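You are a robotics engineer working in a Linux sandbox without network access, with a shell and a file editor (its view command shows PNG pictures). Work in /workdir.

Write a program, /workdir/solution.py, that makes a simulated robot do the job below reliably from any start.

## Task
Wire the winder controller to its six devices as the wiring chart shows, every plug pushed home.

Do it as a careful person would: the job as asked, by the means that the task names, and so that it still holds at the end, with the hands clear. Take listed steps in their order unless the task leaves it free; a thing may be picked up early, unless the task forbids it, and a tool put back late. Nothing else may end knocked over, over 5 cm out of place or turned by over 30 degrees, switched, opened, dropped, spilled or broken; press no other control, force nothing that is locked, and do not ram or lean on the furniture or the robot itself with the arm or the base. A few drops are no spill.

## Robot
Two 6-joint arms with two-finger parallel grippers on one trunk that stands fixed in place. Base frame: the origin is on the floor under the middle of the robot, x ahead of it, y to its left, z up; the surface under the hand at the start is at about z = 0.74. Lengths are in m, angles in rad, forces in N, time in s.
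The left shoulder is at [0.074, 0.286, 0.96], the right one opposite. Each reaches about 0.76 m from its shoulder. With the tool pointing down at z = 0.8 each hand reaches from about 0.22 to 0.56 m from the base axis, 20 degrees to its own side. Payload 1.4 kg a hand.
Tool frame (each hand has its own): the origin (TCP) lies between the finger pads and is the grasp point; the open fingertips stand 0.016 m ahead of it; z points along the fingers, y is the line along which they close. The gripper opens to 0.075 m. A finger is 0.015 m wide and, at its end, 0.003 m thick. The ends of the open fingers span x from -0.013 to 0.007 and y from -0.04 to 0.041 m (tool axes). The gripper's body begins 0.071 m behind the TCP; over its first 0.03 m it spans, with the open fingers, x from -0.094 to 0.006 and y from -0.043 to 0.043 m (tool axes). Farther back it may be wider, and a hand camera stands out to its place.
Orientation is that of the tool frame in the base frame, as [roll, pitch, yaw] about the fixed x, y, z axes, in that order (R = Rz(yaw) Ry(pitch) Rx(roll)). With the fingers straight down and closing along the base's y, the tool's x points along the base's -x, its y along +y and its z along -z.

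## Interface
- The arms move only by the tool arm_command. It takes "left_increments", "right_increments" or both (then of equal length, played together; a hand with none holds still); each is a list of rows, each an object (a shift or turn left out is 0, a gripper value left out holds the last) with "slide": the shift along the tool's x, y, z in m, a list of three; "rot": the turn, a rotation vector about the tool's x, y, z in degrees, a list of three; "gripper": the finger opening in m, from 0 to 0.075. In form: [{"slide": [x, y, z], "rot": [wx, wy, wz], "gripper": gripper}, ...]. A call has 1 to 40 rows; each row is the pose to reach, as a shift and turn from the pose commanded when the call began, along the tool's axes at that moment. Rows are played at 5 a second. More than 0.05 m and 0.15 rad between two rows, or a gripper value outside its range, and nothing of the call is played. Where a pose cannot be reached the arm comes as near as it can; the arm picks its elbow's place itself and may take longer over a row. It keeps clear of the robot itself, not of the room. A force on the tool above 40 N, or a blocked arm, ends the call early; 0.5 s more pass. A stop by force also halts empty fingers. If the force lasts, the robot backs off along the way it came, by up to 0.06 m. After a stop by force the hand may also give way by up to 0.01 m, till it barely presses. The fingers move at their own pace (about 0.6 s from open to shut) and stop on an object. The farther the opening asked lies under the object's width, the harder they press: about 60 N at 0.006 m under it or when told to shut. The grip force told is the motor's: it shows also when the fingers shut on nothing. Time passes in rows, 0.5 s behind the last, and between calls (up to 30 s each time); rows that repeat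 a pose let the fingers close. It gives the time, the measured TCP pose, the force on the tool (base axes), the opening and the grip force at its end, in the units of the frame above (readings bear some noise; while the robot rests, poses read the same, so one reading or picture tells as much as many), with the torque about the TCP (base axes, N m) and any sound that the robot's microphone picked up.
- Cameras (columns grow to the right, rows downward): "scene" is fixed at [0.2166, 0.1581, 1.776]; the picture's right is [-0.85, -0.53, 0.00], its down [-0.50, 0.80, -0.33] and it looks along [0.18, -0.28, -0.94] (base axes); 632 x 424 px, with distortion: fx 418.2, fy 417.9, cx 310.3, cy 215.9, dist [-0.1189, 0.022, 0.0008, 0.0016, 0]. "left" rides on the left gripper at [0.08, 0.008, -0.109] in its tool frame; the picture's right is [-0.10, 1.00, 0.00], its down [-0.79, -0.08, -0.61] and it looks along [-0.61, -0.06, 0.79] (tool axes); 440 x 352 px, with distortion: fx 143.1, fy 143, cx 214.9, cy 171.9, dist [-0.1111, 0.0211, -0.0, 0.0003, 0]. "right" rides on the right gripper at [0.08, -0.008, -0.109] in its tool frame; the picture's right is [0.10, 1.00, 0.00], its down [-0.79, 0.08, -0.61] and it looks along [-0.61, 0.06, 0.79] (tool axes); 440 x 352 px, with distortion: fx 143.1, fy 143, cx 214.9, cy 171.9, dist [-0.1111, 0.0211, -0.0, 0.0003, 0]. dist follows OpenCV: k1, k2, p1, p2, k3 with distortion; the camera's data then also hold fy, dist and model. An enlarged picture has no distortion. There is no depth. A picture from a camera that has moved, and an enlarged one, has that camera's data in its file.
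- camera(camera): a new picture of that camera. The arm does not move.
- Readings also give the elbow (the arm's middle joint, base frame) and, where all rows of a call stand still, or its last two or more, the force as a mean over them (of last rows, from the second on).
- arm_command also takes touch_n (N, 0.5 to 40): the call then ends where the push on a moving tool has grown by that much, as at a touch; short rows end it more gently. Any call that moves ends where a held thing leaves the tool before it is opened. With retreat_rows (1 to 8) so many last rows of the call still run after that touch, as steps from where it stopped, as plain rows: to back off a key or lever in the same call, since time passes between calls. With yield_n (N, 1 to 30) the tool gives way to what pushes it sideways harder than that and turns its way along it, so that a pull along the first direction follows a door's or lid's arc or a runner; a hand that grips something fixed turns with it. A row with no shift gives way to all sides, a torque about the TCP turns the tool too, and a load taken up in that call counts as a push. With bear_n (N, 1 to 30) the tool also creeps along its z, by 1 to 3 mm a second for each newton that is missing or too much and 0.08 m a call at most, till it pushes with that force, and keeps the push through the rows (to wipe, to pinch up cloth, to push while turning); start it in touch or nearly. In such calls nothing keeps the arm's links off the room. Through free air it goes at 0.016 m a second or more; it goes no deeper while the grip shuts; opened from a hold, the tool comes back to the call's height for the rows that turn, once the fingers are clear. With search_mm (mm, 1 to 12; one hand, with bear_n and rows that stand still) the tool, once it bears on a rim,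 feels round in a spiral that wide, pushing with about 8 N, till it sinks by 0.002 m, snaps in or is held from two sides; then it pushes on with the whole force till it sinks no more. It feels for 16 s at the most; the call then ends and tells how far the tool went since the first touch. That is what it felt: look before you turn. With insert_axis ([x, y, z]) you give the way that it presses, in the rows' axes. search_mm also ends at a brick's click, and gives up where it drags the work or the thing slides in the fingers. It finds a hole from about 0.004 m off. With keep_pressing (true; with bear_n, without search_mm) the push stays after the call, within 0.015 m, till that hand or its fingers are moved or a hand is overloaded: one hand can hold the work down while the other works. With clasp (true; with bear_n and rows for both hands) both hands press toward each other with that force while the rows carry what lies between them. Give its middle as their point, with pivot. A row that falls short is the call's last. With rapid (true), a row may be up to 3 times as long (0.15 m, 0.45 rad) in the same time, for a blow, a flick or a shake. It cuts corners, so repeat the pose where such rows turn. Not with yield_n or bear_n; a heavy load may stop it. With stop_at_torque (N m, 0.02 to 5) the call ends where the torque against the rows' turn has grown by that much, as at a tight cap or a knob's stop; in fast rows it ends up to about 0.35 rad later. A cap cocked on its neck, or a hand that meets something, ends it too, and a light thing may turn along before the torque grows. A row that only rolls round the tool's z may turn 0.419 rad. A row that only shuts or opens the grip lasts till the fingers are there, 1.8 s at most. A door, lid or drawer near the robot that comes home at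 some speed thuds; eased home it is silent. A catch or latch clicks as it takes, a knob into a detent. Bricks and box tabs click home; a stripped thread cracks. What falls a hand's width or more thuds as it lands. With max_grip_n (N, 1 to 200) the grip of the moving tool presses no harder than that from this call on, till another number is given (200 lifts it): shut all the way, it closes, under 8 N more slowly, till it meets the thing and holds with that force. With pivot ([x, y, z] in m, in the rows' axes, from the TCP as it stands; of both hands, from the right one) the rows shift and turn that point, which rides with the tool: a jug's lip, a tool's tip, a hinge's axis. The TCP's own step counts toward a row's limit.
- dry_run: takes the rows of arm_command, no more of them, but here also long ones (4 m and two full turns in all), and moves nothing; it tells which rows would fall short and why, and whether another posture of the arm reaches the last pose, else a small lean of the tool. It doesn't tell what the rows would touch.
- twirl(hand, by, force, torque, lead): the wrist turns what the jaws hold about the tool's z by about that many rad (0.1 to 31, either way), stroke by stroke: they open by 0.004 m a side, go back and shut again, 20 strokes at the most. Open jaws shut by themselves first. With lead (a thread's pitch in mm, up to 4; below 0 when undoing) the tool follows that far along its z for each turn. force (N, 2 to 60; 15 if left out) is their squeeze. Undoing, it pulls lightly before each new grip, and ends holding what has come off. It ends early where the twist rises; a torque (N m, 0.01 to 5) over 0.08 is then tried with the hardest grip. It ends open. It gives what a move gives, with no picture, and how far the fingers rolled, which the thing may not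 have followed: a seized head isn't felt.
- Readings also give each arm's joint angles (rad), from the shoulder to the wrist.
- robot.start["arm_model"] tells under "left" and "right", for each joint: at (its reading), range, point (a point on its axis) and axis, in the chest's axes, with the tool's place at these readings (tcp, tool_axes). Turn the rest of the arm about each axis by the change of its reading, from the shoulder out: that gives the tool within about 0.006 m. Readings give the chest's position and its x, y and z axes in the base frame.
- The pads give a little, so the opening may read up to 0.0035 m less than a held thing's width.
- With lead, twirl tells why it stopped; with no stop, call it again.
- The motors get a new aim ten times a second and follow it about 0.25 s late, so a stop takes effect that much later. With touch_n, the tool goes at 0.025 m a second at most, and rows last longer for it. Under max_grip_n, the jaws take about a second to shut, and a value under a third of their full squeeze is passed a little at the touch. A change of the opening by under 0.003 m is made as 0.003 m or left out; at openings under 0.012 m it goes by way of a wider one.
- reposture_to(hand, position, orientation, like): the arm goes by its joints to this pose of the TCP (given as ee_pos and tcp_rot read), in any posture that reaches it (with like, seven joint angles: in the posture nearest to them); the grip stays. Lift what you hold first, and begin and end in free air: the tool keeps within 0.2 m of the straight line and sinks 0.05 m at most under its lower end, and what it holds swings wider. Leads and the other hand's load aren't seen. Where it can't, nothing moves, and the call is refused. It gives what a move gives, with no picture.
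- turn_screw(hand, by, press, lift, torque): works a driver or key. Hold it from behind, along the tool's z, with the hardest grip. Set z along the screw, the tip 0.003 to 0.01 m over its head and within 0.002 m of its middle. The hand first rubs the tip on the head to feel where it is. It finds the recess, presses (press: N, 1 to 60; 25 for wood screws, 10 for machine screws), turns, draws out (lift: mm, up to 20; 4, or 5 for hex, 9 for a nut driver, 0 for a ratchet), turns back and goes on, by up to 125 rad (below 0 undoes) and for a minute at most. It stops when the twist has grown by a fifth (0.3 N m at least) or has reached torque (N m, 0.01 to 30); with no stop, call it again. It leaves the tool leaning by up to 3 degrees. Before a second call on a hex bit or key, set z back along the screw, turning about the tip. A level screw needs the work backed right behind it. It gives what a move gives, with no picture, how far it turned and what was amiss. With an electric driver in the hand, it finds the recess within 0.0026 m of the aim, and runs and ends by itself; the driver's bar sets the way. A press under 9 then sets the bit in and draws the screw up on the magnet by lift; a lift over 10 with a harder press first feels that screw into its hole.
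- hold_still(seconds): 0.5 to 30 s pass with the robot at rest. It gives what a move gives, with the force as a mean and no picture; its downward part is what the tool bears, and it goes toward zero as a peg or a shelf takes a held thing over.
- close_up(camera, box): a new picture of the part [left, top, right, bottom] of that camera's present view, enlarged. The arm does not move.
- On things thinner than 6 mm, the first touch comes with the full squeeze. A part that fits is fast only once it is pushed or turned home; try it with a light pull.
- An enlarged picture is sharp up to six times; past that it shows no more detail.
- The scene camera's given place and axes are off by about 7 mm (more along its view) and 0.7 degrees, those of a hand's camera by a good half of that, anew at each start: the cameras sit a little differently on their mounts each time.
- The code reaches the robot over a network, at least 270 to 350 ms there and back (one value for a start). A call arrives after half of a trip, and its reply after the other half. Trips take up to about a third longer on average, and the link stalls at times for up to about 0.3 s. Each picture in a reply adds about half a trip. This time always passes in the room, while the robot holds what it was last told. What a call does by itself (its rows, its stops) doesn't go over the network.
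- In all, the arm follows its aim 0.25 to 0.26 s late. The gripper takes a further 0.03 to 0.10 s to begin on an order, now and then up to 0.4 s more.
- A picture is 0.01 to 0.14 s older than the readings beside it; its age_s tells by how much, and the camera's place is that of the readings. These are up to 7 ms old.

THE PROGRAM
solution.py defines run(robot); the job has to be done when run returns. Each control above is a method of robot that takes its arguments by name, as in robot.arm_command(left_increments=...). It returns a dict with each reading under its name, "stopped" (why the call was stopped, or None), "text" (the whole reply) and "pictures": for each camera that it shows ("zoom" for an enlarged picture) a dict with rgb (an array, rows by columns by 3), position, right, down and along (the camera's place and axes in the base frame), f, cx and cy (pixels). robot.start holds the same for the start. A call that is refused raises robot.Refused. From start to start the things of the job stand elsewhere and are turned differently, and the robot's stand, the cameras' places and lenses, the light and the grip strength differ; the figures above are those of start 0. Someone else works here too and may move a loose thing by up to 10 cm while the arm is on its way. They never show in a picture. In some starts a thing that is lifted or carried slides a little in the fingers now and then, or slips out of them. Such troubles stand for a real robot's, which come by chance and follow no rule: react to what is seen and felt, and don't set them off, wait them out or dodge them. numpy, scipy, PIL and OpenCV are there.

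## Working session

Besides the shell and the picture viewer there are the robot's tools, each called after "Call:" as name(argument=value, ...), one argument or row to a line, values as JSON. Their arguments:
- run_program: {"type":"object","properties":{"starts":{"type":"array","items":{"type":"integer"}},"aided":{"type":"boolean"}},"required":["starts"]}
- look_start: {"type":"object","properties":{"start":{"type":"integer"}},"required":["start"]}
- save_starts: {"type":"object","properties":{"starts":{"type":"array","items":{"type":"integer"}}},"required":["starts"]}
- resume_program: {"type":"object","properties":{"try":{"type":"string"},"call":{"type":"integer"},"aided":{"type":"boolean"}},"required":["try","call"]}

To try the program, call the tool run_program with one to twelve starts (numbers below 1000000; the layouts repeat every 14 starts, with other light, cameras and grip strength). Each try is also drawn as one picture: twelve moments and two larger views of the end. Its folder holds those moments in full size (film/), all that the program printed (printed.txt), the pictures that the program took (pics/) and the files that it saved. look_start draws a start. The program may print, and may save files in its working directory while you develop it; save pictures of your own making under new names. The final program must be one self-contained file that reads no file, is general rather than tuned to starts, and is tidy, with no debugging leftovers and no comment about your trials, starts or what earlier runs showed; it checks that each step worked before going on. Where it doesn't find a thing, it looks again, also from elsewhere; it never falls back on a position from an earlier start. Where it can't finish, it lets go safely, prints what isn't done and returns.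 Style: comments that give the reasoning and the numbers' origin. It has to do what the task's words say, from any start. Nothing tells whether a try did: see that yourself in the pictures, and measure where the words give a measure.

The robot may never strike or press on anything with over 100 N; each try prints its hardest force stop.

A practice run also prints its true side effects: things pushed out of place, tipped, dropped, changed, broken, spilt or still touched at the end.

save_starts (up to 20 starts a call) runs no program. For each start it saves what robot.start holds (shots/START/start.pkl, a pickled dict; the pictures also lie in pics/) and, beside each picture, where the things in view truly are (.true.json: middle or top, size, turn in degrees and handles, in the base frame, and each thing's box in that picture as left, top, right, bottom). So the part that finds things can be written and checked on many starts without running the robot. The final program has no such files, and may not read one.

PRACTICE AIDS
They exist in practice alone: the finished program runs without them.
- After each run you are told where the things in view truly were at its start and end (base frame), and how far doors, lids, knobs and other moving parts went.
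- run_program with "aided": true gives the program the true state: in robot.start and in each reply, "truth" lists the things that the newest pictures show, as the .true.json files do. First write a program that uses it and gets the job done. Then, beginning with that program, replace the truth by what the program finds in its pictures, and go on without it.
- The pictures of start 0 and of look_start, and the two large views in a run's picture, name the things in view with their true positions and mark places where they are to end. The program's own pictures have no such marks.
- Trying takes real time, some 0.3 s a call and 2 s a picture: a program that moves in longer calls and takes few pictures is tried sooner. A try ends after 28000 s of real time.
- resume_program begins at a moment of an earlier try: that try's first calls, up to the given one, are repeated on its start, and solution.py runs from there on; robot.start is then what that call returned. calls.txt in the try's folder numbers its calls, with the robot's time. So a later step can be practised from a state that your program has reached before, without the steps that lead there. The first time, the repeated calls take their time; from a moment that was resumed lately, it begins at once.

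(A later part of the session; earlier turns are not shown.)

```bash
cd /workdir && cat src/80_job.py src/60_bench.py
```

```text
# ---- Choosing what to do next ----------------------------------------------------------------
# A plug taken straight into a socket; spot is where the lead's other plug is laid, if that is loose too.
Connection = namedtuple("Connection", "cost arm colour name plug grasp spot")
# A lead held at a plug or a stretch of cord and laid down anew, so that one of its plugs lands as given.
Relaying = namedtuple("Relaying", "cost arm colour hold grasp at_plug length landing end tether")
PLAIN_GRASP = Grasp(35, 0, 0, False)
TURNED_ROUND = pose(turn(UP, math.pi), np.zeros(3))


def cheapest(steps):
    return min((step for step in steps if step and step.cost < 50), key=lambda step: step.cost, default=None)


def distance_to(points, others):
    """For each point, how far off the nearest of the others is, as seen from above."""
    return cdist(points[:, :2], others[:, :2]).min(1, initial=1.0)


class Job(Hands):
    def __init__(self, robot):
        super().__init__(robot)
        self.wiring = {}                           # colour -> the names of its two sockets
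        self.pushes = {}                           # (arm, socket name) -> the cost of pushing, for each grasp
        self.misses = []                           # where picks have failed
        self.setbacks = Counter()                  # colour -> steps that did not seat a plug

    def empty(self, colour):
        return [name for name in self.wiring[colour] if name not in self.seated]

    def push_costs(self, arm, name):
        if (arm.side, name) not in self.pushes:
            others = [(seat(self.socket(other)), *PLUG_BOX) for names in self.wiring.values() for other in names if other != name]
            fixed = Boxes([SHOULDER_PLATE, *furniture(self.cell), *others])
            # Tilted by 35 degrees the hand is clear of the face, and its camera still of the bench.
            by_tilt = {grasp.tilt: push_cost(arm, self.socket(name), grasp.hold, fixed)[0] + abs(grasp.tilt - PLAIN_GRASP.tilt) / rad(15)
                       for grasp in GRASPS if not (grasp.roll or grasp.swing or grasp.flipped)}
            self.pushes[arm.side, name] = np.array([by_tilt[grasp.tilt] + 100 * grasp.flipped for grasp in GRASPS])
        return self.pushes[arm.side, name]

    def raised(self, but=None):
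        points = np.concatenate([self.crossings, *(points for colour, points in self.cords.items() if colour != but)])
        return points[points[:, 2] > RAISED_Z]

    def take_costs(self, arm, plug, grasps):
        loose = Boxes([(other, *PLUG_BOX) for plugs in self.lying.values() for other in plugs
                       if other is not plug and gap(other, plug)[0] < 0.1])
        missed = sum(norm(plug[:3, 3] - place) < 0.015 for place in self.misses)
        return take_costs(arm, plug, grasps, self.fixed(), loose, self.raised()) + 22 * missed

    def spots(self):
        """Places to lay a plug: between the rows of devices, and no nearer to the bench's edge than they are."""
        back, side = np.meshgrid(np.arange(0.07, 0.27, 0.015), np.arange(-0.26, 0.27, 0.02))
        return self.before_controller(back.ravel(), side.ravel())

    def landing_costs(self, colour, plugs, name):
        """How badly placed each of these plugs would be, to be taken into the named socket."""
        middles = plugs[:, :3, 3]
        tools = plugs @ PLAIN_GRASP.take
        costs = np.min([reach_cost(arm, tools, shifted(tools, HOVER)) + self.push_costs(arm, name).min()
                        + shortfall(Boxes([SHOULDER_PLATE]).clearance(shifted(tools, HOVER), hand_points(arm, 0.02)[::4]), 0.005, 0.03)
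                        for arm in self.arms], 0) - min(self.push_costs(arm, name).min() for arm in self.arms)
        others = [plug[:3, 3] for other in COLOURS if other != colour for plug in self.lying[other]]
        tall = np.vstack([self.raised(colour), *others])
        cords = np.concatenate([points for other, points in self.cords.items() if other != colour])
        # A plug lands within some 30 mm of its aim; the hand camera needs room behind it.
        costs += 2 * np.minimum(shortfall(distance_to(middles, tall), 0.02, 0.07), 10)
        costs += np.minimum(shortfall(distance_to(middles - 0.13 * plugs[:, :3, 0], self.raised(colour)), 0.0, 0.03), 4) / 2
        costs += np.minimum(shortfall(distance_to(middles, cords), 0.0, 0.025), 4) / 3
        loops = [final_loop(*(seat(self.socket(name)) for name in self.wiring[other]))
                 for other in COLOURS if other != colour and len(self.seats(other)) == 1]
        return costs + np.minimum(shortfall(distance_to(middles, np.vstack([np.zeros((0, 3)), *loops])), 0.02, 0.07), 6)

    @staticmethod
    def harm(colour, tracks, usable):
        """The cost of a cord along each track: it may cover plugs that can still be taken, or a lead's last one."""
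        costs = np.zeros(len(tracks))
        for other, plugs in usable.items():
            if other != colour and plugs:
                nearest = np.array([norm(flat(tracks - plug[:3, 3])).min(1) for plug in plugs])
                covered = np.clip((0.06 - nearest) / 0.04, 0, 1)
                costs += covered.sum(0) + 14 * covered.prod(0)
        return costs

    def connections(self):
        """For each lead, the cheapest way to take one of its plugs straight into a socket, if there is one."""
        ways = {colour: [] for colour in COLOURS if self.empty(colour)}
        for colour, arm in itertools.product(ways, self.arms):
            names = [name for name in self.empty(colour) if self.push_costs(arm, name).min() < 50]
            for plug in self.lying[colour] if names else []:
                takes = self.take_costs(arm, plug, GRASPS)
                for name in names:
                    costs = takes + self.push_costs(arm, name)
                    # Changing hands takes time.
                    ways[colour].append(Connection(costs.min() + arm.parked, arm, colour, name, plug, GRASPS[costs.argmin()], None))
        usable = {colour: [plug for plug in self.lying[colour] if any(way.plug is plug and way.cost < 20 for way in ways[colour])]
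                  for colour in ways}
        return {colour: cheapest(self.with_cord(way, usable) for way in ways[colour] if way.cost < 50) for colour in ways}

    def with_cord(self, way, usable):
        """Adds to a connection what its cord will cost, and where the lead's other plug is to land."""
        home, (other,) = seat(self.socket(way.name)), (name for name in self.wiring[way.colour] if name != way.name)
        if other in self.seated:
            # Finishing a lead comes first, as it frees the place where its plug lies.
            loop = final_loop(home, seat(self.socket(other)))
            return way._replace(cost=way.cost + self.harm(way.colour, loop[None], usable)[0] - 5)
        spots = self.spots()
        out = flat(spots - home[:3, 3])
        slack, bend = LEAD_SPAN - norm(out), np.abs(angle_about(UP, -home[:3, 0], out))
        keep = (slack > 0) & (slack < 0.2) & (bend < rad(70))
        spots, out, slack, bend = spots[keep], out[keep], slack[keep], bend[keep]
        tracks = home[:3, 3] + out[:, None] * np.linspace(0, 1, 30)[:, None]
        beyond = norm(flat(hoisted(way.arm, spots, LEAD_SPAN)[:, :3, 3] - spots)) - HANG_BEHIND
        costs = (self.landing_costs(way.colour, frame(spots, unit(out)), other) + self.harm(way.colour, tracks, usable)
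                 + (slack / 0.06) ** 2 + (bend / rad(35)) ** 2 + (beyond / 0.03) ** 2)
        return way._replace(cost=way.cost + min(costs.min(), 25), spot=spots[costs.argmin()])

    def holds(self, colour):
        """Ways to get hold of a lead: (frame there, whether it is a plug's, length of lead ahead of it, length behind).

        A cord's frame points toward the plug that is to be laid: the loose one, or of two the farther one.
        """
        points, seats = self.cords[colour], self.seats(colour)
        holds = [(plug, True, 0.0 if seats else LEAD_SPAN) for plug in self.lying[colour]]
        if len(points) > 20:
            start = [*seats, *(plug[:3, 3] for plug in self.lying[colour]), points[norm(points - points.mean(0)).argmax()]][0]
            along = lengths_along(points, start)
            others = np.concatenate([cord for other, cord in self.cords.items() if other != colour])
            for length in np.arange(0.06, LEAD_SPAN - 0.05, 0.02):
                stretch = straight_stretch(points, points[np.abs(along - length).argmin()])
                if stretch is not None and distance_to(stretch[None, :3, 3], others)[0] > 0.011:
                    local = carry(inverse(stretch), points)
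                    near = norm(local) < 0.02
                    onward = bool(seats) or length < LEAD_SPAN / 2
                    if (local[near, 0] @ (along[near] - along[near].mean()) > 0) != onward:
                        stretch = stretch @ TURNED_ROUND
                    holds.append((stretch, False, LEAD_SPAN - length if onward else length))
        return holds

    def relaying(self, colour):
        """The cheapest way to lay a lead anew, so that one of its plugs can be taken."""
        seats, fixed, takes = self.seats(colour), self.fixed(), []
        for (hold, at_plug, length), arm in itertools.product(self.holds(colour), self.arms):
            grasps = GRASPS if at_plug else CORD_GRASPS
            costs = self.take_costs(arm, hold, grasps) + 2 * (not at_plug) + (length / 0.04 if seats else 0)
            takes.append((costs.min(), arm, hold, grasps[costs.argmin()], at_plug, length))
        spots, ways = self.spots()[::3], level(np.radians(np.arange(0, 360, 30)))
        landings = frame(np.repeat(spots, len(ways), 0), np.tile(ways, (len(spots), 1)))
        placing = self.landing_costs(colour, landings, self.empty(colour)[-1])
        landings, placing = landings[placing < placing.min() + 12], placing[placing < placing.min() + 12]
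        steps = []
        for cost, arm, hold, grasp, at_plug, length in sorted(takes, key=lambda take: take[0])[:6]:
            ends = landings @ back_by(length) @ (TURNED_ROUND if at_plug and length else np.eye(4))
            tools = shifted(ends @ grasp.hold, HOVER)
            costs = placing + reach_cost(arm, tools, ends @ grasp.hold) + 100 * (distance_to(ends[:, :3, 3], self.spots()) > 0.04)
            costs[costs < 50] += shortfall(fixed.clearance(tools[costs < 50], hand_points(arm, 0.028)), 0.01, 0.03)
            tether = (seats[0], LEAD_SPAN - length - 0.02) if seats else None
            if tether:
                costs += 100 * (norm(tools[:, :3, 3] - tether[0]) > tether[1])
                # The cord is to run on toward its seat, and not to double back.
                costs += 4 * (1 - dot(landings[:, :3, 0], unit(ends[:, :3, 3] - tether[0])))
            best = costs.argmin()
            steps.append(Relaying(cost + costs[best], arm, colour, hold, grasp, at_plug, length, landings[best], ends[best], tether))
        return cheapest(steps)

    def take(self, arm, colour, hold, grasp, at_plug=True):
        try:
            return (self.take_plug if at_plug else self.take_cord)(arm, colour, hold, grasp)
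        except Trouble:
            self.misses.append(hold[:3, 3])
            raise

    def relay(self, step):
        held = self.take(step.arm, step.colour, step.hold, step.grasp, step.at_plug)
        self.lying[step.colour] = []
        if step.length:
            self.lay(step.arm, step.length, step.landing[:3, 3], shifted(step.end @ step.grasp.hold, HOVER), held, step.tether)
            self.let_go(step.arm, UP)
        else:
            self.put_down(step.arm, held, step.landing, step.tether)

    def connect(self, step):
        arm, colour, home = step.arm, step.colour, seat(self.socket(step.name))
        tether = next(((place, LEAD_SPAN - 0.005) for place in self.seats(colour)), None)
        held = self.take(arm, colour, step.plug, step.grasp)
        roll = rolled(push_cost(arm, self.socket(step.name), inverse(held), self.fixed())[1])
        try:
            if tether:
                # A long straight run leaves the cord behind its plug, and not across the next sockets.
                for distance in (0.16, 0.12, 0.08):
                    tool = shifted(home @ back_by(distance) @ roll @ inverse(held), 0.035 * UP)
                    if arm.room(tool) > 0.1 and self.fixed().clearance(tool, hand_points(arm, arm.width)) > 0.02:
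                        self.travel(arm, tool, held=held, tether=tether)
                        break
            else:
                self.lying[colour] = []
                self.lay(arm, LEAD_SPAN, step.spot, shifted(home @ back_by(LEAD_IN) @ roll @ inverse(held), 0.03 * UP), held)
            self.insert(arm, colour, step.name, held, tether)
        except Trouble:
            if arm.width > PLUG_WIDTH[0]:
                spare = step.plug if tether else shifted(home @ back_by(0.1), (LYING_Z - SOCKET_Z) * UP)
                self.put_down(arm, held, spare, tether)
            raise

    def next_step(self):
        """The cheapest connection; but a lead with no plug to be had is laid anew before it gets buried deeper."""
        steps = []
        for colour, way in self.connections().items():
            print("   ", colour, way and (round(way.cost, 1), way.arm.side, way.name, np.round(way.plug[:2, 3], 3)))
            if self.setbacks[colour] < 10:
                if way is None:
                    self.search(lambda: self.lying[colour] or len(self.cords[colour]) > 20)
                    way = self.relaying(colour)
                    way = way and way._replace(cost=way.cost / 4 - 5)
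                steps.append(way and way._replace(cost=way.cost + 2 * self.setbacks[colour]))
        return min(filter(None, steps), key=lambda step: step.cost, default=None)

    def step(self):
        self.look_round()
        step = self.next_step()
        if step is None:
            return False
        print(type(step).__name__, step.colour, step.arm.side, f"cost {step.cost:.1f}", np.round(np.degrees([step.grasp.tilt, step.grasp.roll, step.grasp.swing])), step.grasp.flipped,
              *((step.name, np.round(step.plug[:2, 3], 3), round(math.degrees(heading_of(step.plug[:3, 0]))), "spot", step.spot) if isinstance(step, Connection)
                else (step.hold[:2, 3], step.at_plug, step.length, "landing", step.landing[:2, 3], step.landing[:2, 0])), "t", step.arm.reply["time"])
        seated = len(self.seated)
        try:
            (self.connect if isinstance(step, Connection) else self.relay)(step)
        except Trouble as trouble:
            print("TROUBLE", trouble)
            if step.arm.width < 0.02:
                self.let_go(step.arm, UP)
        self.setbacks[step.colour] += len(self.seated) == seated
        return True
# ---- Looking round and getting about -------------------------------------------------------
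# The controller stands ahead of the robot and the devices to both sides: the inward heading of each row.
ROW_HEADING = {"controller": 0.0, "left": rad(90), "right": rad(-90)}
BENCH_MIDDLE = np.array([0.39, -0.08, SOCKET_Z])   # the middle of the hands' reach, as the survey's first aim


class Bench:
    """What is known of the bench, and the moves that keep clear of it."""

    def __init__(self, robot):
        self.robot = robot
        self.left, self.right = self.arms = [Arm(robot, side) for side in ("left", "right")]
        self.cell = Cell(self.arms)
        self.lying = {colour: [] for colour in COLOURS}    # frames of the loose plugs that have been seen
        self.cords = {}                                    # colour -> points along that lead
        self.seated = {}                                   # (row, place in the row) -> colour

    def socket(self, name):
        return self.cell.sockets(name[0])[name[1]]

    def seats(self, colour):
        return [seat(self.socket(name))[:3, 3] for name in self.seated if self.seated[name] == colour]

    def fixed(self):
        plugs = [(seat(self.socket(name)), *PLUG_BOX) for name in self.seated]
        return Boxes([SHOULDER_PLATE, *furniture(self.cell), *plugs])

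    def before_controller(self, back, side):
        """Places on the bench, by their distance from the controller's face and to the left of its middle."""
        return carry(self.cell.row_frame("controller"), np.stack(np.broadcast_arrays(-back, side, LYING_Z - SOCKET_Z), -1))

    def travel(self, arm, goal, opening=None, held=None, tether=None, step=0.04):
        """Takes the hand to a pose by the shortest of some ways that keeps clear.

        held: a plug's frame in the tool's; tether: a point, and how far from it the hand may get.
        """
        other = self.arms[arm is self.left]
        if not other.parked and goal is not arm.rest:
            self.park(other)
        points = hand_points(arm, max(arm.width, opening or 0))
        if held is not None:
            points = np.concatenate([points, carry(held, PLUG_POINTS)])
        # Loose plugs and the cords' arches count as a layer over the bench.
        obstacles = Boxes([*self.fixed().boxes, (np.eye(4), (-1, -2, 0), (2, 2, BENCH_Z + 0.03))])
        start = arm.tool
        ends = obstacles.clearance(np.array([start, goal]), points)
        best = math.inf, None
        for rise, by_joints, detour in itertools.product((0, 0.03, 0.07, 0.12, 0.2), (False, True), (0, 0.05, 0.12)):
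            height = min(start[2, 3], goal[2, 3]) + rise
            first, last = (shifted(end, UP * max(0.0, height - end[2, 3])) for end in (start, goal))
            middle = between(first, last, 0.5)
            middle = shifted(middle, detour * unit(flat(BENCH_MIDDLE - 0.05 * AHEAD - middle[:3, 3])))
            vias = [first, *([middle] if detour else []), last, goal]
            length = sum(gap(a, b)[0] for a, b in zip([start, *vias], vias)) + 0.02 * by_joints
            if length < best[0]:
                path = arm.path(vias, step, by_joints)
                cost = length + self.way_cost(arm, path, obstacles, points, ends, tether)
                best = min(best, (cost, path), key=lambda item: item[0])
        if best[0] > 50:
            raise Trouble(f"no clear way for the {arm.side} hand")
        if not arm.run(best[1], opening):
            raise Trouble(f"the {arm.side} hand was stopped on its way: {arm.reply['stopped']}")
        arm.resync()

    @staticmethod
    def way_cost(arm, path, obstacles, points, ends, tether):
        """In m of detour. Near its ends a way need have no more room than they have."""
        path = np.concatenate([[arm.solve(arm.tool)], path])
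        steps = np.abs(np.diff(path, axis=0)).max()
        tools = arm.reached(np.linspace(path[:-1], path[1:], 3)[1:].swapaxes(0, 1).reshape(-1, 6))
        if steps > 0.5 or arm.room(tools).min() < min(0.01, arm.room(arm.tool) - 0.01):
            return 100.0
        if tether:
            drawn = norm(tools[:, :3, 3] - tether[0])
            if drawn.max() > max(tether[1], drawn[0] + 0.003, drawn[-1] + 0.003):
                return 100.0
        away = norm(tools[:, None, :3, 3] - [arm.tool[:3, 3], tools[-1, :3, 3]])
        wanted = np.minimum(0.03, (ends + 0.3 * away).min(1) - 0.002)
        lack = np.maximum(wanted - obstacles.clearance(tools, points), 0).max()
        return 100.0 if lack > 0.018 else 20 * lack + max(0.0, steps - 0.2)

    def park(self, arm):
        self.travel(arm, arm.rest)
        arm.parked = True

    def view_of(self, arm, point, heading, slant, distance, zoom):
        """A picture of a point from a slant, with the fingers open; None where the arm cannot get there."""
        tool = arm.viewpoint(point, heading, slant, distance)
        if tool is None:
            return None
        self.travel(arm, tool, FULL_OPEN)
        return arm.look(point, zoom)

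    def find_row(self, arm, row, slant, distance, zoom):
        """Looks till a picture shows the row whole: again at the rings it saw, else along the bench for some."""
        heading = ROW_HEADING[row]
        inward, along = level(heading), level(heading + rad(90))
        first = (self.cell.row_frame(row)[:3, 3] if row in self.cell.rows
                 else BENCH_MIDDLE + inward * (0.14 if row == "controller" else 0.34))
        aims = [first + a * inward + b * along for a, b in ((0, 0), (0, 0.1), (0, -0.1), (0.1, 0), (-0.1, 0))]
        for attempt in range(8):
            aim = aims.pop(0) if aims else first
            view = self.view_of(arm, aim, heading + rad(12 * (attempt // 2 % 3) * (-1) ** attempt),
                                rad(slant), distance, zoom * 0.95 ** attempt)
            if view is not None:
                if row in self.cell.add(view):
                    return view
                rings = [carry(view.camera, ring[1]) for ring in view.rings if ring[0] == row]
                if rings:                          # their middle lies toward the missing ones, as seen from the aim
                    aims.insert(0, np.r_[(1.5 * np.mean(rings, 0) - 0.5 * aim)[:2], SOCKET_Z])
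        raise Trouble(f"the {row} sockets were not found")

    def survey(self):
        """Each hand looks at all three rows; the sockets and both arms' errors are fitted to what they saw."""
        # Row, swing off its heading and slant (degrees), distance, zoom. A swung look need not show the row whole.
        looks = {self.right: [("controller", 0, 62, 0.36, 1.9), ("controller", 20, 52, 0.3, 2), ("right", 0, 52, 0.3, 2),
                              ("right", 30, 48, 0.28, 2), ("left", 0, 60, 0.4, 2.4)],
                 self.left: [("right", 0, 62, 0.45, 3), ("controller", -20, 62, 0.34, 1.9), ("left", 0, 46, 0.3, 2),
                             ("left", -35, 50, 0.3, 2)]}
        for arm in looks:
            tips = []
            for row, swing, slant, distance, zoom in looks[arm]:
                if swing == 0:
                    self.find_row(arm, row, slant, distance, zoom)
                elif view := self.view_of(arm, self.cell.row_frame(row)[:3, 3], ROW_HEADING[row] + rad(swing),
                                          rad(slant), distance, zoom):
                    self.cell.add(view)
                if len(tips) < 3:
                    tips.append(arm.look(carry(arm.tool, finger_apexes(0).mean(0)), 4))
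            rays = find_apexes(tips)
            if rays is not None:
                self.cell.apexes[arm] = finger_apexes(tips[0].width), rays
        misfit = self.cell.fit()
        for view in self.cell.views:
            self.note_plugs(view)
        print(f"survey: misfit {misfit:.2f}", {row: np.round(numbers, 3).tolist() for row, numbers in self.cell.rows.items()})

    def hidden(self, view):
        """The pixels of the controller, chart and devices, and of the fingers."""
        return hull_mask(view, Boxes(furniture(self.cell)).solids(), 2) | masks_of(view)["fingers"]

    def note_plugs(self, view):
        """Brings the list of loose plugs up to date with what a view shows."""
        hidden = hull_mask(view, self.fixed().solids()[1:], 1)

        def in_sight(plug):
            pixels = view.project(carry(plug, [[TAIL, 0, 0], [0, 0, 0], [NUT_FRONT, 0, 0]]))
            covered = pick_pixels(view, hidden | masks_of(view)["fingers"], pixels, outside=True)
            return not covered.any() and norm(plug[:3, 3] - view.eye) < 0.45

        view.plugs = {}
        for colour in COLOURS:
            count, known = 2 - len(self.seats(colour)), self.lying[colour]
            # A plug that is partly hidden by a cord is believed only where one was seen before.
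            found = [fit_lying(view, plug)[0] for score, plug in (find_plugs(view, colour, hidden) if count else [])
                     if score > (0.4 if any(alike(plug, old) for old in known) else 0.7)]
            unseen = [old for old in known if not in_sight(old) and all(gap(old, plug)[0] > 0.03 for plug in found)]
            view.plugs[colour], self.lying[colour] = found, (found + unseen)[:count]

    def look_down(self, aim, heading=0.0, slant=rad(12)):
        """Notes the plugs round a place on the bench, with the hand that is out if that can get near enough."""
        for arm, nearer in itertools.product(sorted(self.arms, key=lambda arm: arm.parked), (0.0, 0.07, 0.14)):
            tool = arm.viewpoint(aim + nearer * unit(flat(arm.chain.point[0] - aim)), heading, slant, 0.36, 30)
            if tool is not None:
                self.travel(arm, tool, FULL_OPEN)
                # The picture's far part is the wider, so it is centred beyond the aim.
                view = arm.look(aim + 0.02 * level(heading), 2.1 + 3 * nearer)
                self.note_plugs(view)
                return view
        return None

    def look_round(self):
        """Two views from above bring the loose plugs and all cords up to date."""
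        hand = min(self.arms, key=lambda arm: arm.parked).tool[:3, 3]
        aims = sorted(self.before_controller(0.17, np.array([0.17, -0.17])), key=lambda aim: norm(aim - hand))
        views = [(view, self.hidden(view)) for aim in aims if (view := self.look_down(aim))]
        plugs = [*itertools.chain(*self.lying.values()), *(seat(self.socket(name)) for name in self.seated)]
        for colour in COLOURS:
            points, eyes = [np.zeros((0, 3))], [np.zeros((0, 3))]
            for view, hidden in views:
                # Nuts and pins glint as white as the white cord.
                metal = colour == "white" and hull_mask(view, [part for plug in plugs for part in plug_solids(plug, 0.002)[:2]])
                seen = cord_points(view, colour, hidden | metal)
                back, side, _ = carry(inverse(self.cell.row_frame("controller")), seen).T
                points.append(seen[(-0.31 < back) & (back < 0.07) & (np.abs(side) < 0.42)])
                eyes.append(0 * points[-1] + view.eye)
            self.cords[colour] = raise_arches(np.concatenate(points), np.concatenate(eyes), self.seats(colour))
        # A cord that runs over a plug is as much in the way as an arch.
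        self.crossings = np.reshape([plug[:3, 3] + 0.012 * UP for view, hidden in views for colour in COLOURS
                                     for plug in view.plugs[colour] if crossed(view, colour, plug, hidden)], (-1, 3))
        for view, hidden in views:
            DEBUG(view, "top", lying=self.lying, cords=self.cords, crossings=self.crossings)

    def search(self, enough):
        """Looks farther out and from aside, till enough has been seen."""
        for back, side, heading, slant in ((0.0, 0.3, 0, 22), (0.2, 0.25, 60, 30), (0.25, 0.0, 0, 5), (0.2, -0.25, -60, 30),
                                           (0.0, -0.3, 0, 22), (0.1, 0.0, 40, 30), (0.1, 0.0, -40, 30)):
            if not enough():
                self.look_down(self.before_controller(back, side), rad(heading), rad(slant))
```

```bash
cd /workdir && cat src/50_space.py src/45_cords.py src/35_cell.py
```

```text
# ---- Room to move, and ways to hold a plug -------------------------------------------------
def corners(low, high):
    return np.array(list(itertools.product(*zip(low, high))), float)


def hand_points(arm, opening):
    """Points on the outside of a hand, in its tool frame: fingers, body, wrist, and the camera on its stick."""
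    sections = finger_sections(opening)
    fingers = np.linspace(sections[:, :-1], sections[:, 1:], 3, endpoint=False)
    body = list(itertools.product(np.linspace(-0.094, 0.006, 6), (-0.043, 0, 0.043), (-0.071, -0.1)))
    wrist = [(0.04 * math.cos(angle) - 0.044, 0.04 * math.sin(angle), z) for angle in CIRCLE[::6] for z in (-0.13, -0.17)]
    camera = arm.mount[:3, 3] + corners([-0.012] * 3, [0.012] * 3)
    stick = np.linspace([0.0, 0.0, -0.112], arm.mount[:3, 3], 5)
    return np.concatenate([np.reshape(part, (-1, 3)) for part in (fingers, sections[:, -1], body, wrist, camera, stick)])


def hand_boxes(arm, opening):
    """The same hand as boxes, the gap between its fingers included, to hold against thin things."""
    steps = np.linspace(FINGER[0, 0], FINGER[-1, 0], 8)
    front, rear, thick = (np.interp(-(steps[1:] + steps[:-1]) / 2, -FINGER[:, 0], FINGER[:, k]) for k in (1, 2, 3))
    side = opening / 2 + thick
    boxes = [*zip(zip(front, -side, steps[1:]), zip(rear, side, steps[:-1])),
             ((-0.094, -0.043, -0.17), (0.006, 0.043, steps[-1])), (arm.mount[:3, 3] - (0.08, 0.012, 0.012), arm.mount[:3, 3] + 0.012)]
    return Boxes([(np.eye(4), low, high) for low, high in boxes])


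class Boxes:
    """Obstacles, each a frame with a box's low and high corner in it."""

    def __init__(self, boxes):
        self.boxes = boxes

    def clearance(self, tools, points):
        """For each pose, the least distance from the points that ride with it to any box; 50 mm at the most."""
        world = carry(tools[..., None, :, :], points)
        least = np.full(world.shape[:-2], 0.05)
        for where, low, high in self.boxes if world.size else []:
            local = (world - where[:3, 3]) @ where[:3, :3]
            beyond = np.maximum(low - local, local - high)
            deepest = np.maximum(np.maximum(beyond[..., 0], beyond[..., 1]), beyond[..., 2])
            if deepest.min() < 0.05:
                least = np.minimum(least, np.where(deepest > 0, norm(np.maximum(beyond, 0)), deepest).min(-1))
        return least

    def solids(self):
        return [carry(where, corners(low, high)) for where, low, high in self.boxes]


def furniture(cell):
    """The controller, the chart behind it and the devices, measured in pictures squared up to their faces."""
    floor, boxes = BENCH_Z - SOCKET_Z, []
    for row in cell.rows:
        if row == "controller":
            boxes += [(cell.row_frame(row), (0, -0.188, floor), (0.066, 0.188, 0.055)),
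                      (cell.row_frame(row), (0, -0.215, floor), (0.066, 0.215, floor + 0.003)),
                      (cell.row_frame(row), (0.105, -0.29, floor), (0.4, 0.27, 0.35))]
        else:
            for socket in cell.sockets(row):
                boxes += [(socket, (0, -0.027, floor), (0.09, 0.027, 0.027)),
                          (socket, (-0.002, -0.039, floor), (0.1, 0.039, floor + 0.007))]
    return boxes


SHOULDER_PLATE = (np.eye(4), (-0.2, -0.42, 0.855), (0.15, 0.42, 0.93))       # it overhangs the bench's near edge
PLUG_BOX = (TAIL + 0.004, -0.008, -0.008), (PIN_TIP - 0.002, 0.008, 0.008)
PLUG_POINTS = surface([TAIL, BARREL_REAR, NUT_FRONT, PIN_TIP], [0.0035, 0.008, 0.0087, 0.005], CIRCLE[::12])
PAD_MIDDLE = -0.009                                # the pads lie on the barrel's rear two thirds


def rolled(angle):
    return pose(turn(AHEAD, angle), np.zeros(3))


def back_by(distance):
    return pose(np.eye(3), np.multiply.outer(-np.asarray(distance), AHEAD))


def seat(socket):
    """The frame of a plug that is home: its nut bears on the face."""
    return socket @ back_by(NUT_FRONT)


class Grasp:
    """A way to take a lying plug. The hand is tilted along the plug, and may be rolled round it to get past a
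    wall, or be turned off its line (the closing fingers square it up), or face it from the pin's side."""

    def __init__(self, tilt, roll, swing, flipped):
        self.tilt, self.roll, self.swing, self.flipped = rad(tilt), rad(roll), rad(swing), flipped
        self.opening = 2 * (BARREL_RADIUS / math.cos(self.swing) + 0.012 * math.tan(abs(self.swing)) + 0.0045)
        # How far the tips can reach past the plug's axis with the lower one 1 mm off the bench.
        self.depth = (LYING_Z - BENCH_Z - 0.001 - (self.opening / 2 + 0.002) * math.sin(abs(self.roll))) / math.cos(self.roll)
        axes = tool_axes(0.0, self.tilt)
        front, rear = (apply(axes, FINGER[:3, [k, 3, 0]] * [1, 0, 1]) for k in (1, 2))
        height = rear[0, 2] + self.depth
        front = np.r_[rear[:1], front]
        middle = sum(np.interp(height, edge[:, 2], edge[:, 0]) for edge in (front, rear)) / 2
        hold = pose(turn(UP, math.pi * flipped), np.zeros(3)) @ pose(axes, [-middle, 0, -height])
        self.hold = back_by(-PAD_MIDDLE) @ hold                                  # the tool in the held plug's frame
        self.take = back_by(-PAD_MIDDLE) @ pose(turn(UP, self.swing), np.zeros(3)) @ rolled(self.roll) @ hold
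        self.cost = abs(roll) / 12 + abs(swing) / 15 + max(0.0, 0.005 - self.depth) / 0.001


GRASPS = [grasp for options in itertools.product((5, 15, 22, 29, 35, 40), (-22, -15, -8, 0, 8, 15, 22),
                                                 (-24, -12, 0, 12, 24), (False, True))
          if (grasp := Grasp(*options)).depth > 0.0015]
CORD_GRASPS = [Grasp(tilt, 0, 0, flipped) for tilt in (0, 10) for flipped in (False, True)]
HOVER = 0.04 * UP
HANG_BEHIND = 0.05                                 # a hoisted cord curves back this far before it hangs straight
LEAD_IN = 0.045                                    # the straight run up to a socket


def shortfall(value, least, enough):
    """A cost: 0 with enough, rising to 4 at the least that will do, and prohibitive under it."""
    return np.where(value < least, 100.0, 4 * np.clip((enough - value) / (enough - least), 0, 1) ** 2)


def reach_cost(arm, *tools):
    return shortfall(np.min([arm.room(tool) for tool in tools], 0), 0.04, 0.3)


def take_costs(arm, plug, grasps, fixed, loose, raised):
    """The cost of each grasp for a lying plug, among fixed boxes, loose plugs and the points of raised cords."""
    tools = plug @ [grasp.take for grasp in grasps]
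    costs = reach_cost(arm, tools, shifted(tools, HOVER)) + [grasp.cost for grasp in grasps]
    raised = raised[norm(raised - plug[:3, 3]) < 0.19]
    # What lies over the plug would be lifted with it.
    over = Boxes([(plug, (BARREL_REAR - 0.005, -BARREL_RADIUS, -0.01), (PIN_TIP, BARREL_RADIUS, 0.1))])
    costs += shortfall(over.clearance(np.eye(4), raised), 0.002, 0.012)
    for opening in {grasp.opening for grasp in grasps}:
        which = (costs < 50) & [grasp.opening == opening for grasp in grasps]
        points = hand_points(arm, opening)
        costs[which] += shortfall(fixed.clearance(tools[which], points), 0.0005, 0.008)
        # Other plugs give way, and so does an arch by a few millimetres.
        costs[which] += np.minimum(shortfall(loose.clearance(tools[which], points), -0.002, 0.005), 12)
        costs[which] += 2 * shortfall(hand_boxes(arm, opening).clearance(inverse(tools[which]), raised), -0.003, 0.012)
    return costs


def push_cost(arm, socket, hold, fixed):
    """The least cost of pushing a plug home that is held so, and the roll round the socket that gives it."""
    rolls = np.radians(np.arange(-35, 36, 5.0))
    before, home = (seat(socket) @ back_by(distance) @ rolled(rolls) @ hold for distance in (LEAD_IN, 0.0))
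    costs = reach_cost(arm, before, home) + np.abs(rolls) / rad(20)
    joints = arm.solve(home)
    aims = joints + arm.winding(joints, inverse(hold)[:3, 3], 25 * socket[:3, 0])
    low, high = arm.chain.limits.T
    costs += shortfall(np.minimum(aims - low, high - aims).min(-1), -0.1, 0.1)
    costs += shortfall(fixed.clearance(home, hand_points(arm, 2 * BARREL_RADIUS)), 0.004, 0.013)
    # Far from the shoulder, its friction lets the hand rise and sink by jerks.
    costs += shortfall(-norm(flat(socket[:3, 3] - arm.chain.point[0])), -0.7, -0.45) * 2
    return costs.min(), rolls[costs.argmin()]


def hoisted(arm, over, length):
    """Tool poses that let so much of a lead hang 50 mm clear over places on the bench.

    The arm gets that high only with the hand stretched out, and within 0.2 to 0.5 m of its shoulder.
    """
    out = flat(over - arm.chain.point[0])
    place = flat(arm.chain.point[0]) + unit(out) * np.clip(norm(out) + HANG_BEHIND, 0.2, 0.5)[..., None]
    return pose(tool_axes(heading_of(out), rad(80)), place + (BENCH_Z + 0.05 + length) * UP)


# ---- Cords in pictures -------------------------------------------------------------------
# A cord is stiff and arches from a seated plug: the length along it, and its height over the bench there.
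ARCH = (0.0, 0.09, 0.17, 0.24), (SOCKET_Z - BENCH_Z, 0.036, 0.016, CORD_RADIUS)
RAISED_Z = BENCH_Z + 0.008                         # the fingertips can get past a cord that is lower than this


def cord_labels(view, colour, hidden):
    """The connected patches of a colour, less specks and glints."""
    mask = (masks_of(view)[colour] & ~hidden).astype(np.uint8)
    if colour in ("orange", "yellow"):             # red and orange blur into the green through these hues
        mask = cv2.morphologyEx(mask, cv2.MORPH_OPEN, np.ones((3, 3)))
    _, labels, sizes, _ = cv2.connectedComponentsWithStats(mask)
    return np.where(sizes[labels, cv2.CC_STAT_AREA] >= 20, labels, 0)


def cord_points(view, colour, hidden):
    """Points of a lead as if it lay flat on the bench, one to each 5 mm square."""
    points = view.on_level(np.argwhere(cord_labels(view, colour, hidden))[:, ::-1], BENCH_Z + CORD_RADIUS)
    _, square, count = np.unique(np.round(points / 0.005), axis=0, return_inverse=True, return_counts=True)
    return np.column_stack([np.bincount(square.ravel(), column, len(count)) / count for column in points.T])


def lengths_along(points, start):
    """How far along a cord each of its points is from the start; hidden stretches are bridged the shortest way."""
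    distances = cdist(*[np.vstack([start, points])] * 2) + 1e-6
    links = np.where(distances < 0.014, distances, minimum_spanning_tree(distances).toarray())
    return dijkstra(links, directed=False, indices=0)[1:]


def raise_arches(points, eyes, seats):
    """Moves a cord's points up their lines of sight to the height that the cord has so near its seated plugs."""
    for _ in range(3 if seats and len(points) else 0):
        height = BENCH_Z + np.interp(np.min([lengths_along(points, seat) for seat in seats], 0), *ARCH)
        points = points + (eyes - points) * ((height - points[:, 2]) / (eyes - points)[:, 2])[:, None]
    return points


def crossed(view, colour, plug, hidden):
    """Whether another cord runs over the plug: 12 mm2 of it show on the plug, and it goes on beside it."""
    inner, outer = (hull_mask(view, plug_solids(plug, margin)[:2]) for margin in (-0.002, 0.004))
    for other in COLOURS:
        if other != colour and masks_of(view)[other][inner].any():
            labels = cord_labels(view, other, hidden)
            on_plug = labels[inner & (labels > 0)]
            if np.isin(on_plug, labels[~outer]).sum() * view.pixel_size(plug[:3, 3]) ** 2 > 12e-6:
                return True
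    return False


def straight_stretch(points, near):
    """A frame on the cord near a point, as if a plug lay there; None where the cord isn't plain and flat."""
    points = points[norm(flat(points - near)) < 0.018]
    if len(points) < 5 or points[:, 2].max() > RAISED_Z:
        return None
    _, spread, axes = np.linalg.svd(flat(points - points.mean(0)) / math.sqrt(len(points)))
    return frame(flat(points.mean(0)) + LYING_Z * UP, axes[0]) if spread[0] > 0.008 and spread[1] < 0.0022 else None


def final_loop(first, second):
    """Where a cord will lie between two seats: a curve that leaves both along their axes, at the cord's length."""
    share = np.linspace(0, 1, 41)[:, None]
    for reach in np.arange(0.05, 0.4, 0.01):
        a, b, c, d = (carry(end, -back * AHEAD) for end, back in ((first, 0), (first, reach), (second, reach), (second, 0)))
        points = (1 - share) ** 3 * a + 3 * share * (1 - share) * ((1 - share) * b + share * c) + share ** 3 * d
        if norm(np.diff(points, axis=0)).sum() > LEAD_SPAN - 0.01:
            break
    return points


def find_apexes(views):
    """Lines of sight to the two fingertips, from pictures of them before different backgrounds."""
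    view = views[0]
    light = np.max([cv2.GaussianBlur(other.rgb.max(2), (0, 0), 0.8) for other in views], 0)
    apexes = carry(view.tool, finger_apexes(view.width))
    millimetre = 0.001 / view.pixel_size(apexes[0])
    # The fingers are the dark things that come in from the picture's lower edge.
    finger, background = np.percentile(light, [5, 60])
    dark = cv2.morphologyEx((light < finger + 0.25 * (background - finger)).astype(np.uint8), cv2.MORPH_OPEN,
                            np.ones((3, 3)))
    labels = cv2.connectedComponents(dark)[1]
    rows, columns = np.nonzero(np.isin(labels, labels[-1]) & (dark > 0))
    pixels = []
    for column, row in view.project(apexes):
        near = np.hypot(columns - column, rows - row) < 15 * millimetre
        if not near.any():
            return None
        end = near & (rows < rows[near].min() + 1.5 * millimetre)
        pixels.append([columns[end].mean(), rows[near].min() - 0.5])
    return view.rays(pixels)


class Cell:
    """The twelve sockets, fitted together with both arms' errors to all rings seen.

    A row of sockets is a straight level line, given by its middle's x and y and its inward heading, and by
    how much blur changes its rings' size.
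    """

    def __init__(self, arms):
        self.arms = arms
        self.rows, self.views, self.apexes = {}, [], {}

    def row_frame(self, row):
        x, y, heading, _ = self.rows[row]
        return pose(turn(UP, heading), [x, y, SOCKET_Z])

    def sockets(self, row):
        """Socket frames (x inward) from left to right, as one faces them."""
        places = ((ROW_COUNT[row] - 1) / 2 - np.arange(ROW_COUNT[row])) * ROW_PITCH[row]
        return self.row_frame(row) @ pose(np.eye(3), np.outer(places, ACROSS))

    def add(self, view):
        """Takes in the rings of a view; tells the rows that it shows whole."""
        view.rings, whole = find_rings(view), []
        for row, count in ROW_COUNT.items():
            rings = [ring for ring in view.rings if ring[0] == row]
            if len(rings) == count:
                whole.append(row)
                middle, normal = np.mean([ring[1:] for ring in rings], 0)
                self.rows.setdefault(row, [*carry(view.camera, middle)[:2], heading_of(view.camera[:3, :3] @ normal), 0])
        self.views.append(view)
        return whole

    def sightings(self, arm, partial):
        """(view, row, socket, middle, normal) for each ring whose socket is certain."""
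        found = []
        for view in (view for view in self.views if view.arm is arm):
            for row in self.rows:
                sockets = self.sockets(row)
                rings = sorted((ring for ring in view.rings if ring[0] == row),
                               key=lambda ring: -carry(view.camera, ring[1]) @ sockets[0, :3, 1])
                for k, (_, middle, normal) in enumerate(rings):
                    distances = norm(sockets[:, :3, 3] - carry(view.camera, middle))
                    if len(rings) == len(sockets):
                        found.append((view, row, k, middle, normal))
                    elif partial and distances.min() < 0.02:
                        found.append((view, row, distances.argmin(), middle, normal))
        return found

    def misfits(self, numbers, seen):
        """Takes the numbers on. The unit is a usual misfit: 0.5 mm across the line of sight, 2 mm along it, 2 degrees."""
        *errors, rows = np.split(numbers, len(USUAL_ERROR) * np.arange(1, len(self.arms) + 1))
        self.rows = dict(zip(self.rows, rows.reshape(-1, 4)))
        for arm, error in zip(self.arms, errors):
            arm.take_error(error)
        frames = {row: self.sockets(row) for row in self.rows}
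        parts = [(error - USUAL_ERROR) / ERROR_SPREAD for error in errors]
        parts.append(np.array([row[3] for row in self.rows.values()]) / 0.01)
        for arm, (*state, rows, sockets, middles, normals) in seen.items():
            cameras = arm.corrected(*state) @ arm.mount_error
            local = inverse(cameras) @ [frames[row][k] for row, k in zip(rows, sockets)]
            miss, sight = local[:, :3, 3] - middles * [[1 + self.rows[row][3]] for row in rows], unit(middles)
            parts += [(miss - 0.75 * sight * dot(sight, miss)[:, None]) / 0.0005, np.cross(local[:, :3, 0], normals) / rad(2)]
        for arm, (apexes, rays) in self.apexes.items():
            parts.append((unit(carry(inverse(arm.camera_in_tool), apexes)) - rays) / 0.001)
        return np.concatenate([part.ravel() for part in parts])

    def fit(self):
        """Whole rows first, as they need no calibration to be told apart; then all rings. Gives the rms misfit."""
        for partial in (False, True):
            seen = {arm: [np.array(column) for column in zip(*((*view.state, *rest) for view, *rest in found))]
                    for arm in self.arms if (found := self.sightings(arm, partial))}
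            numbers = fit_numbers(lambda numbers: self.misfits(numbers, seen),
                                  np.concatenate([*(arm.error for arm in self.arms), *self.rows.values()]), 5)
            misfits = self.misfits(numbers, seen)
            for view in self.views:
                view.arm.place(view)
        return float(np.sqrt(np.mean(misfits ** 2)))
```

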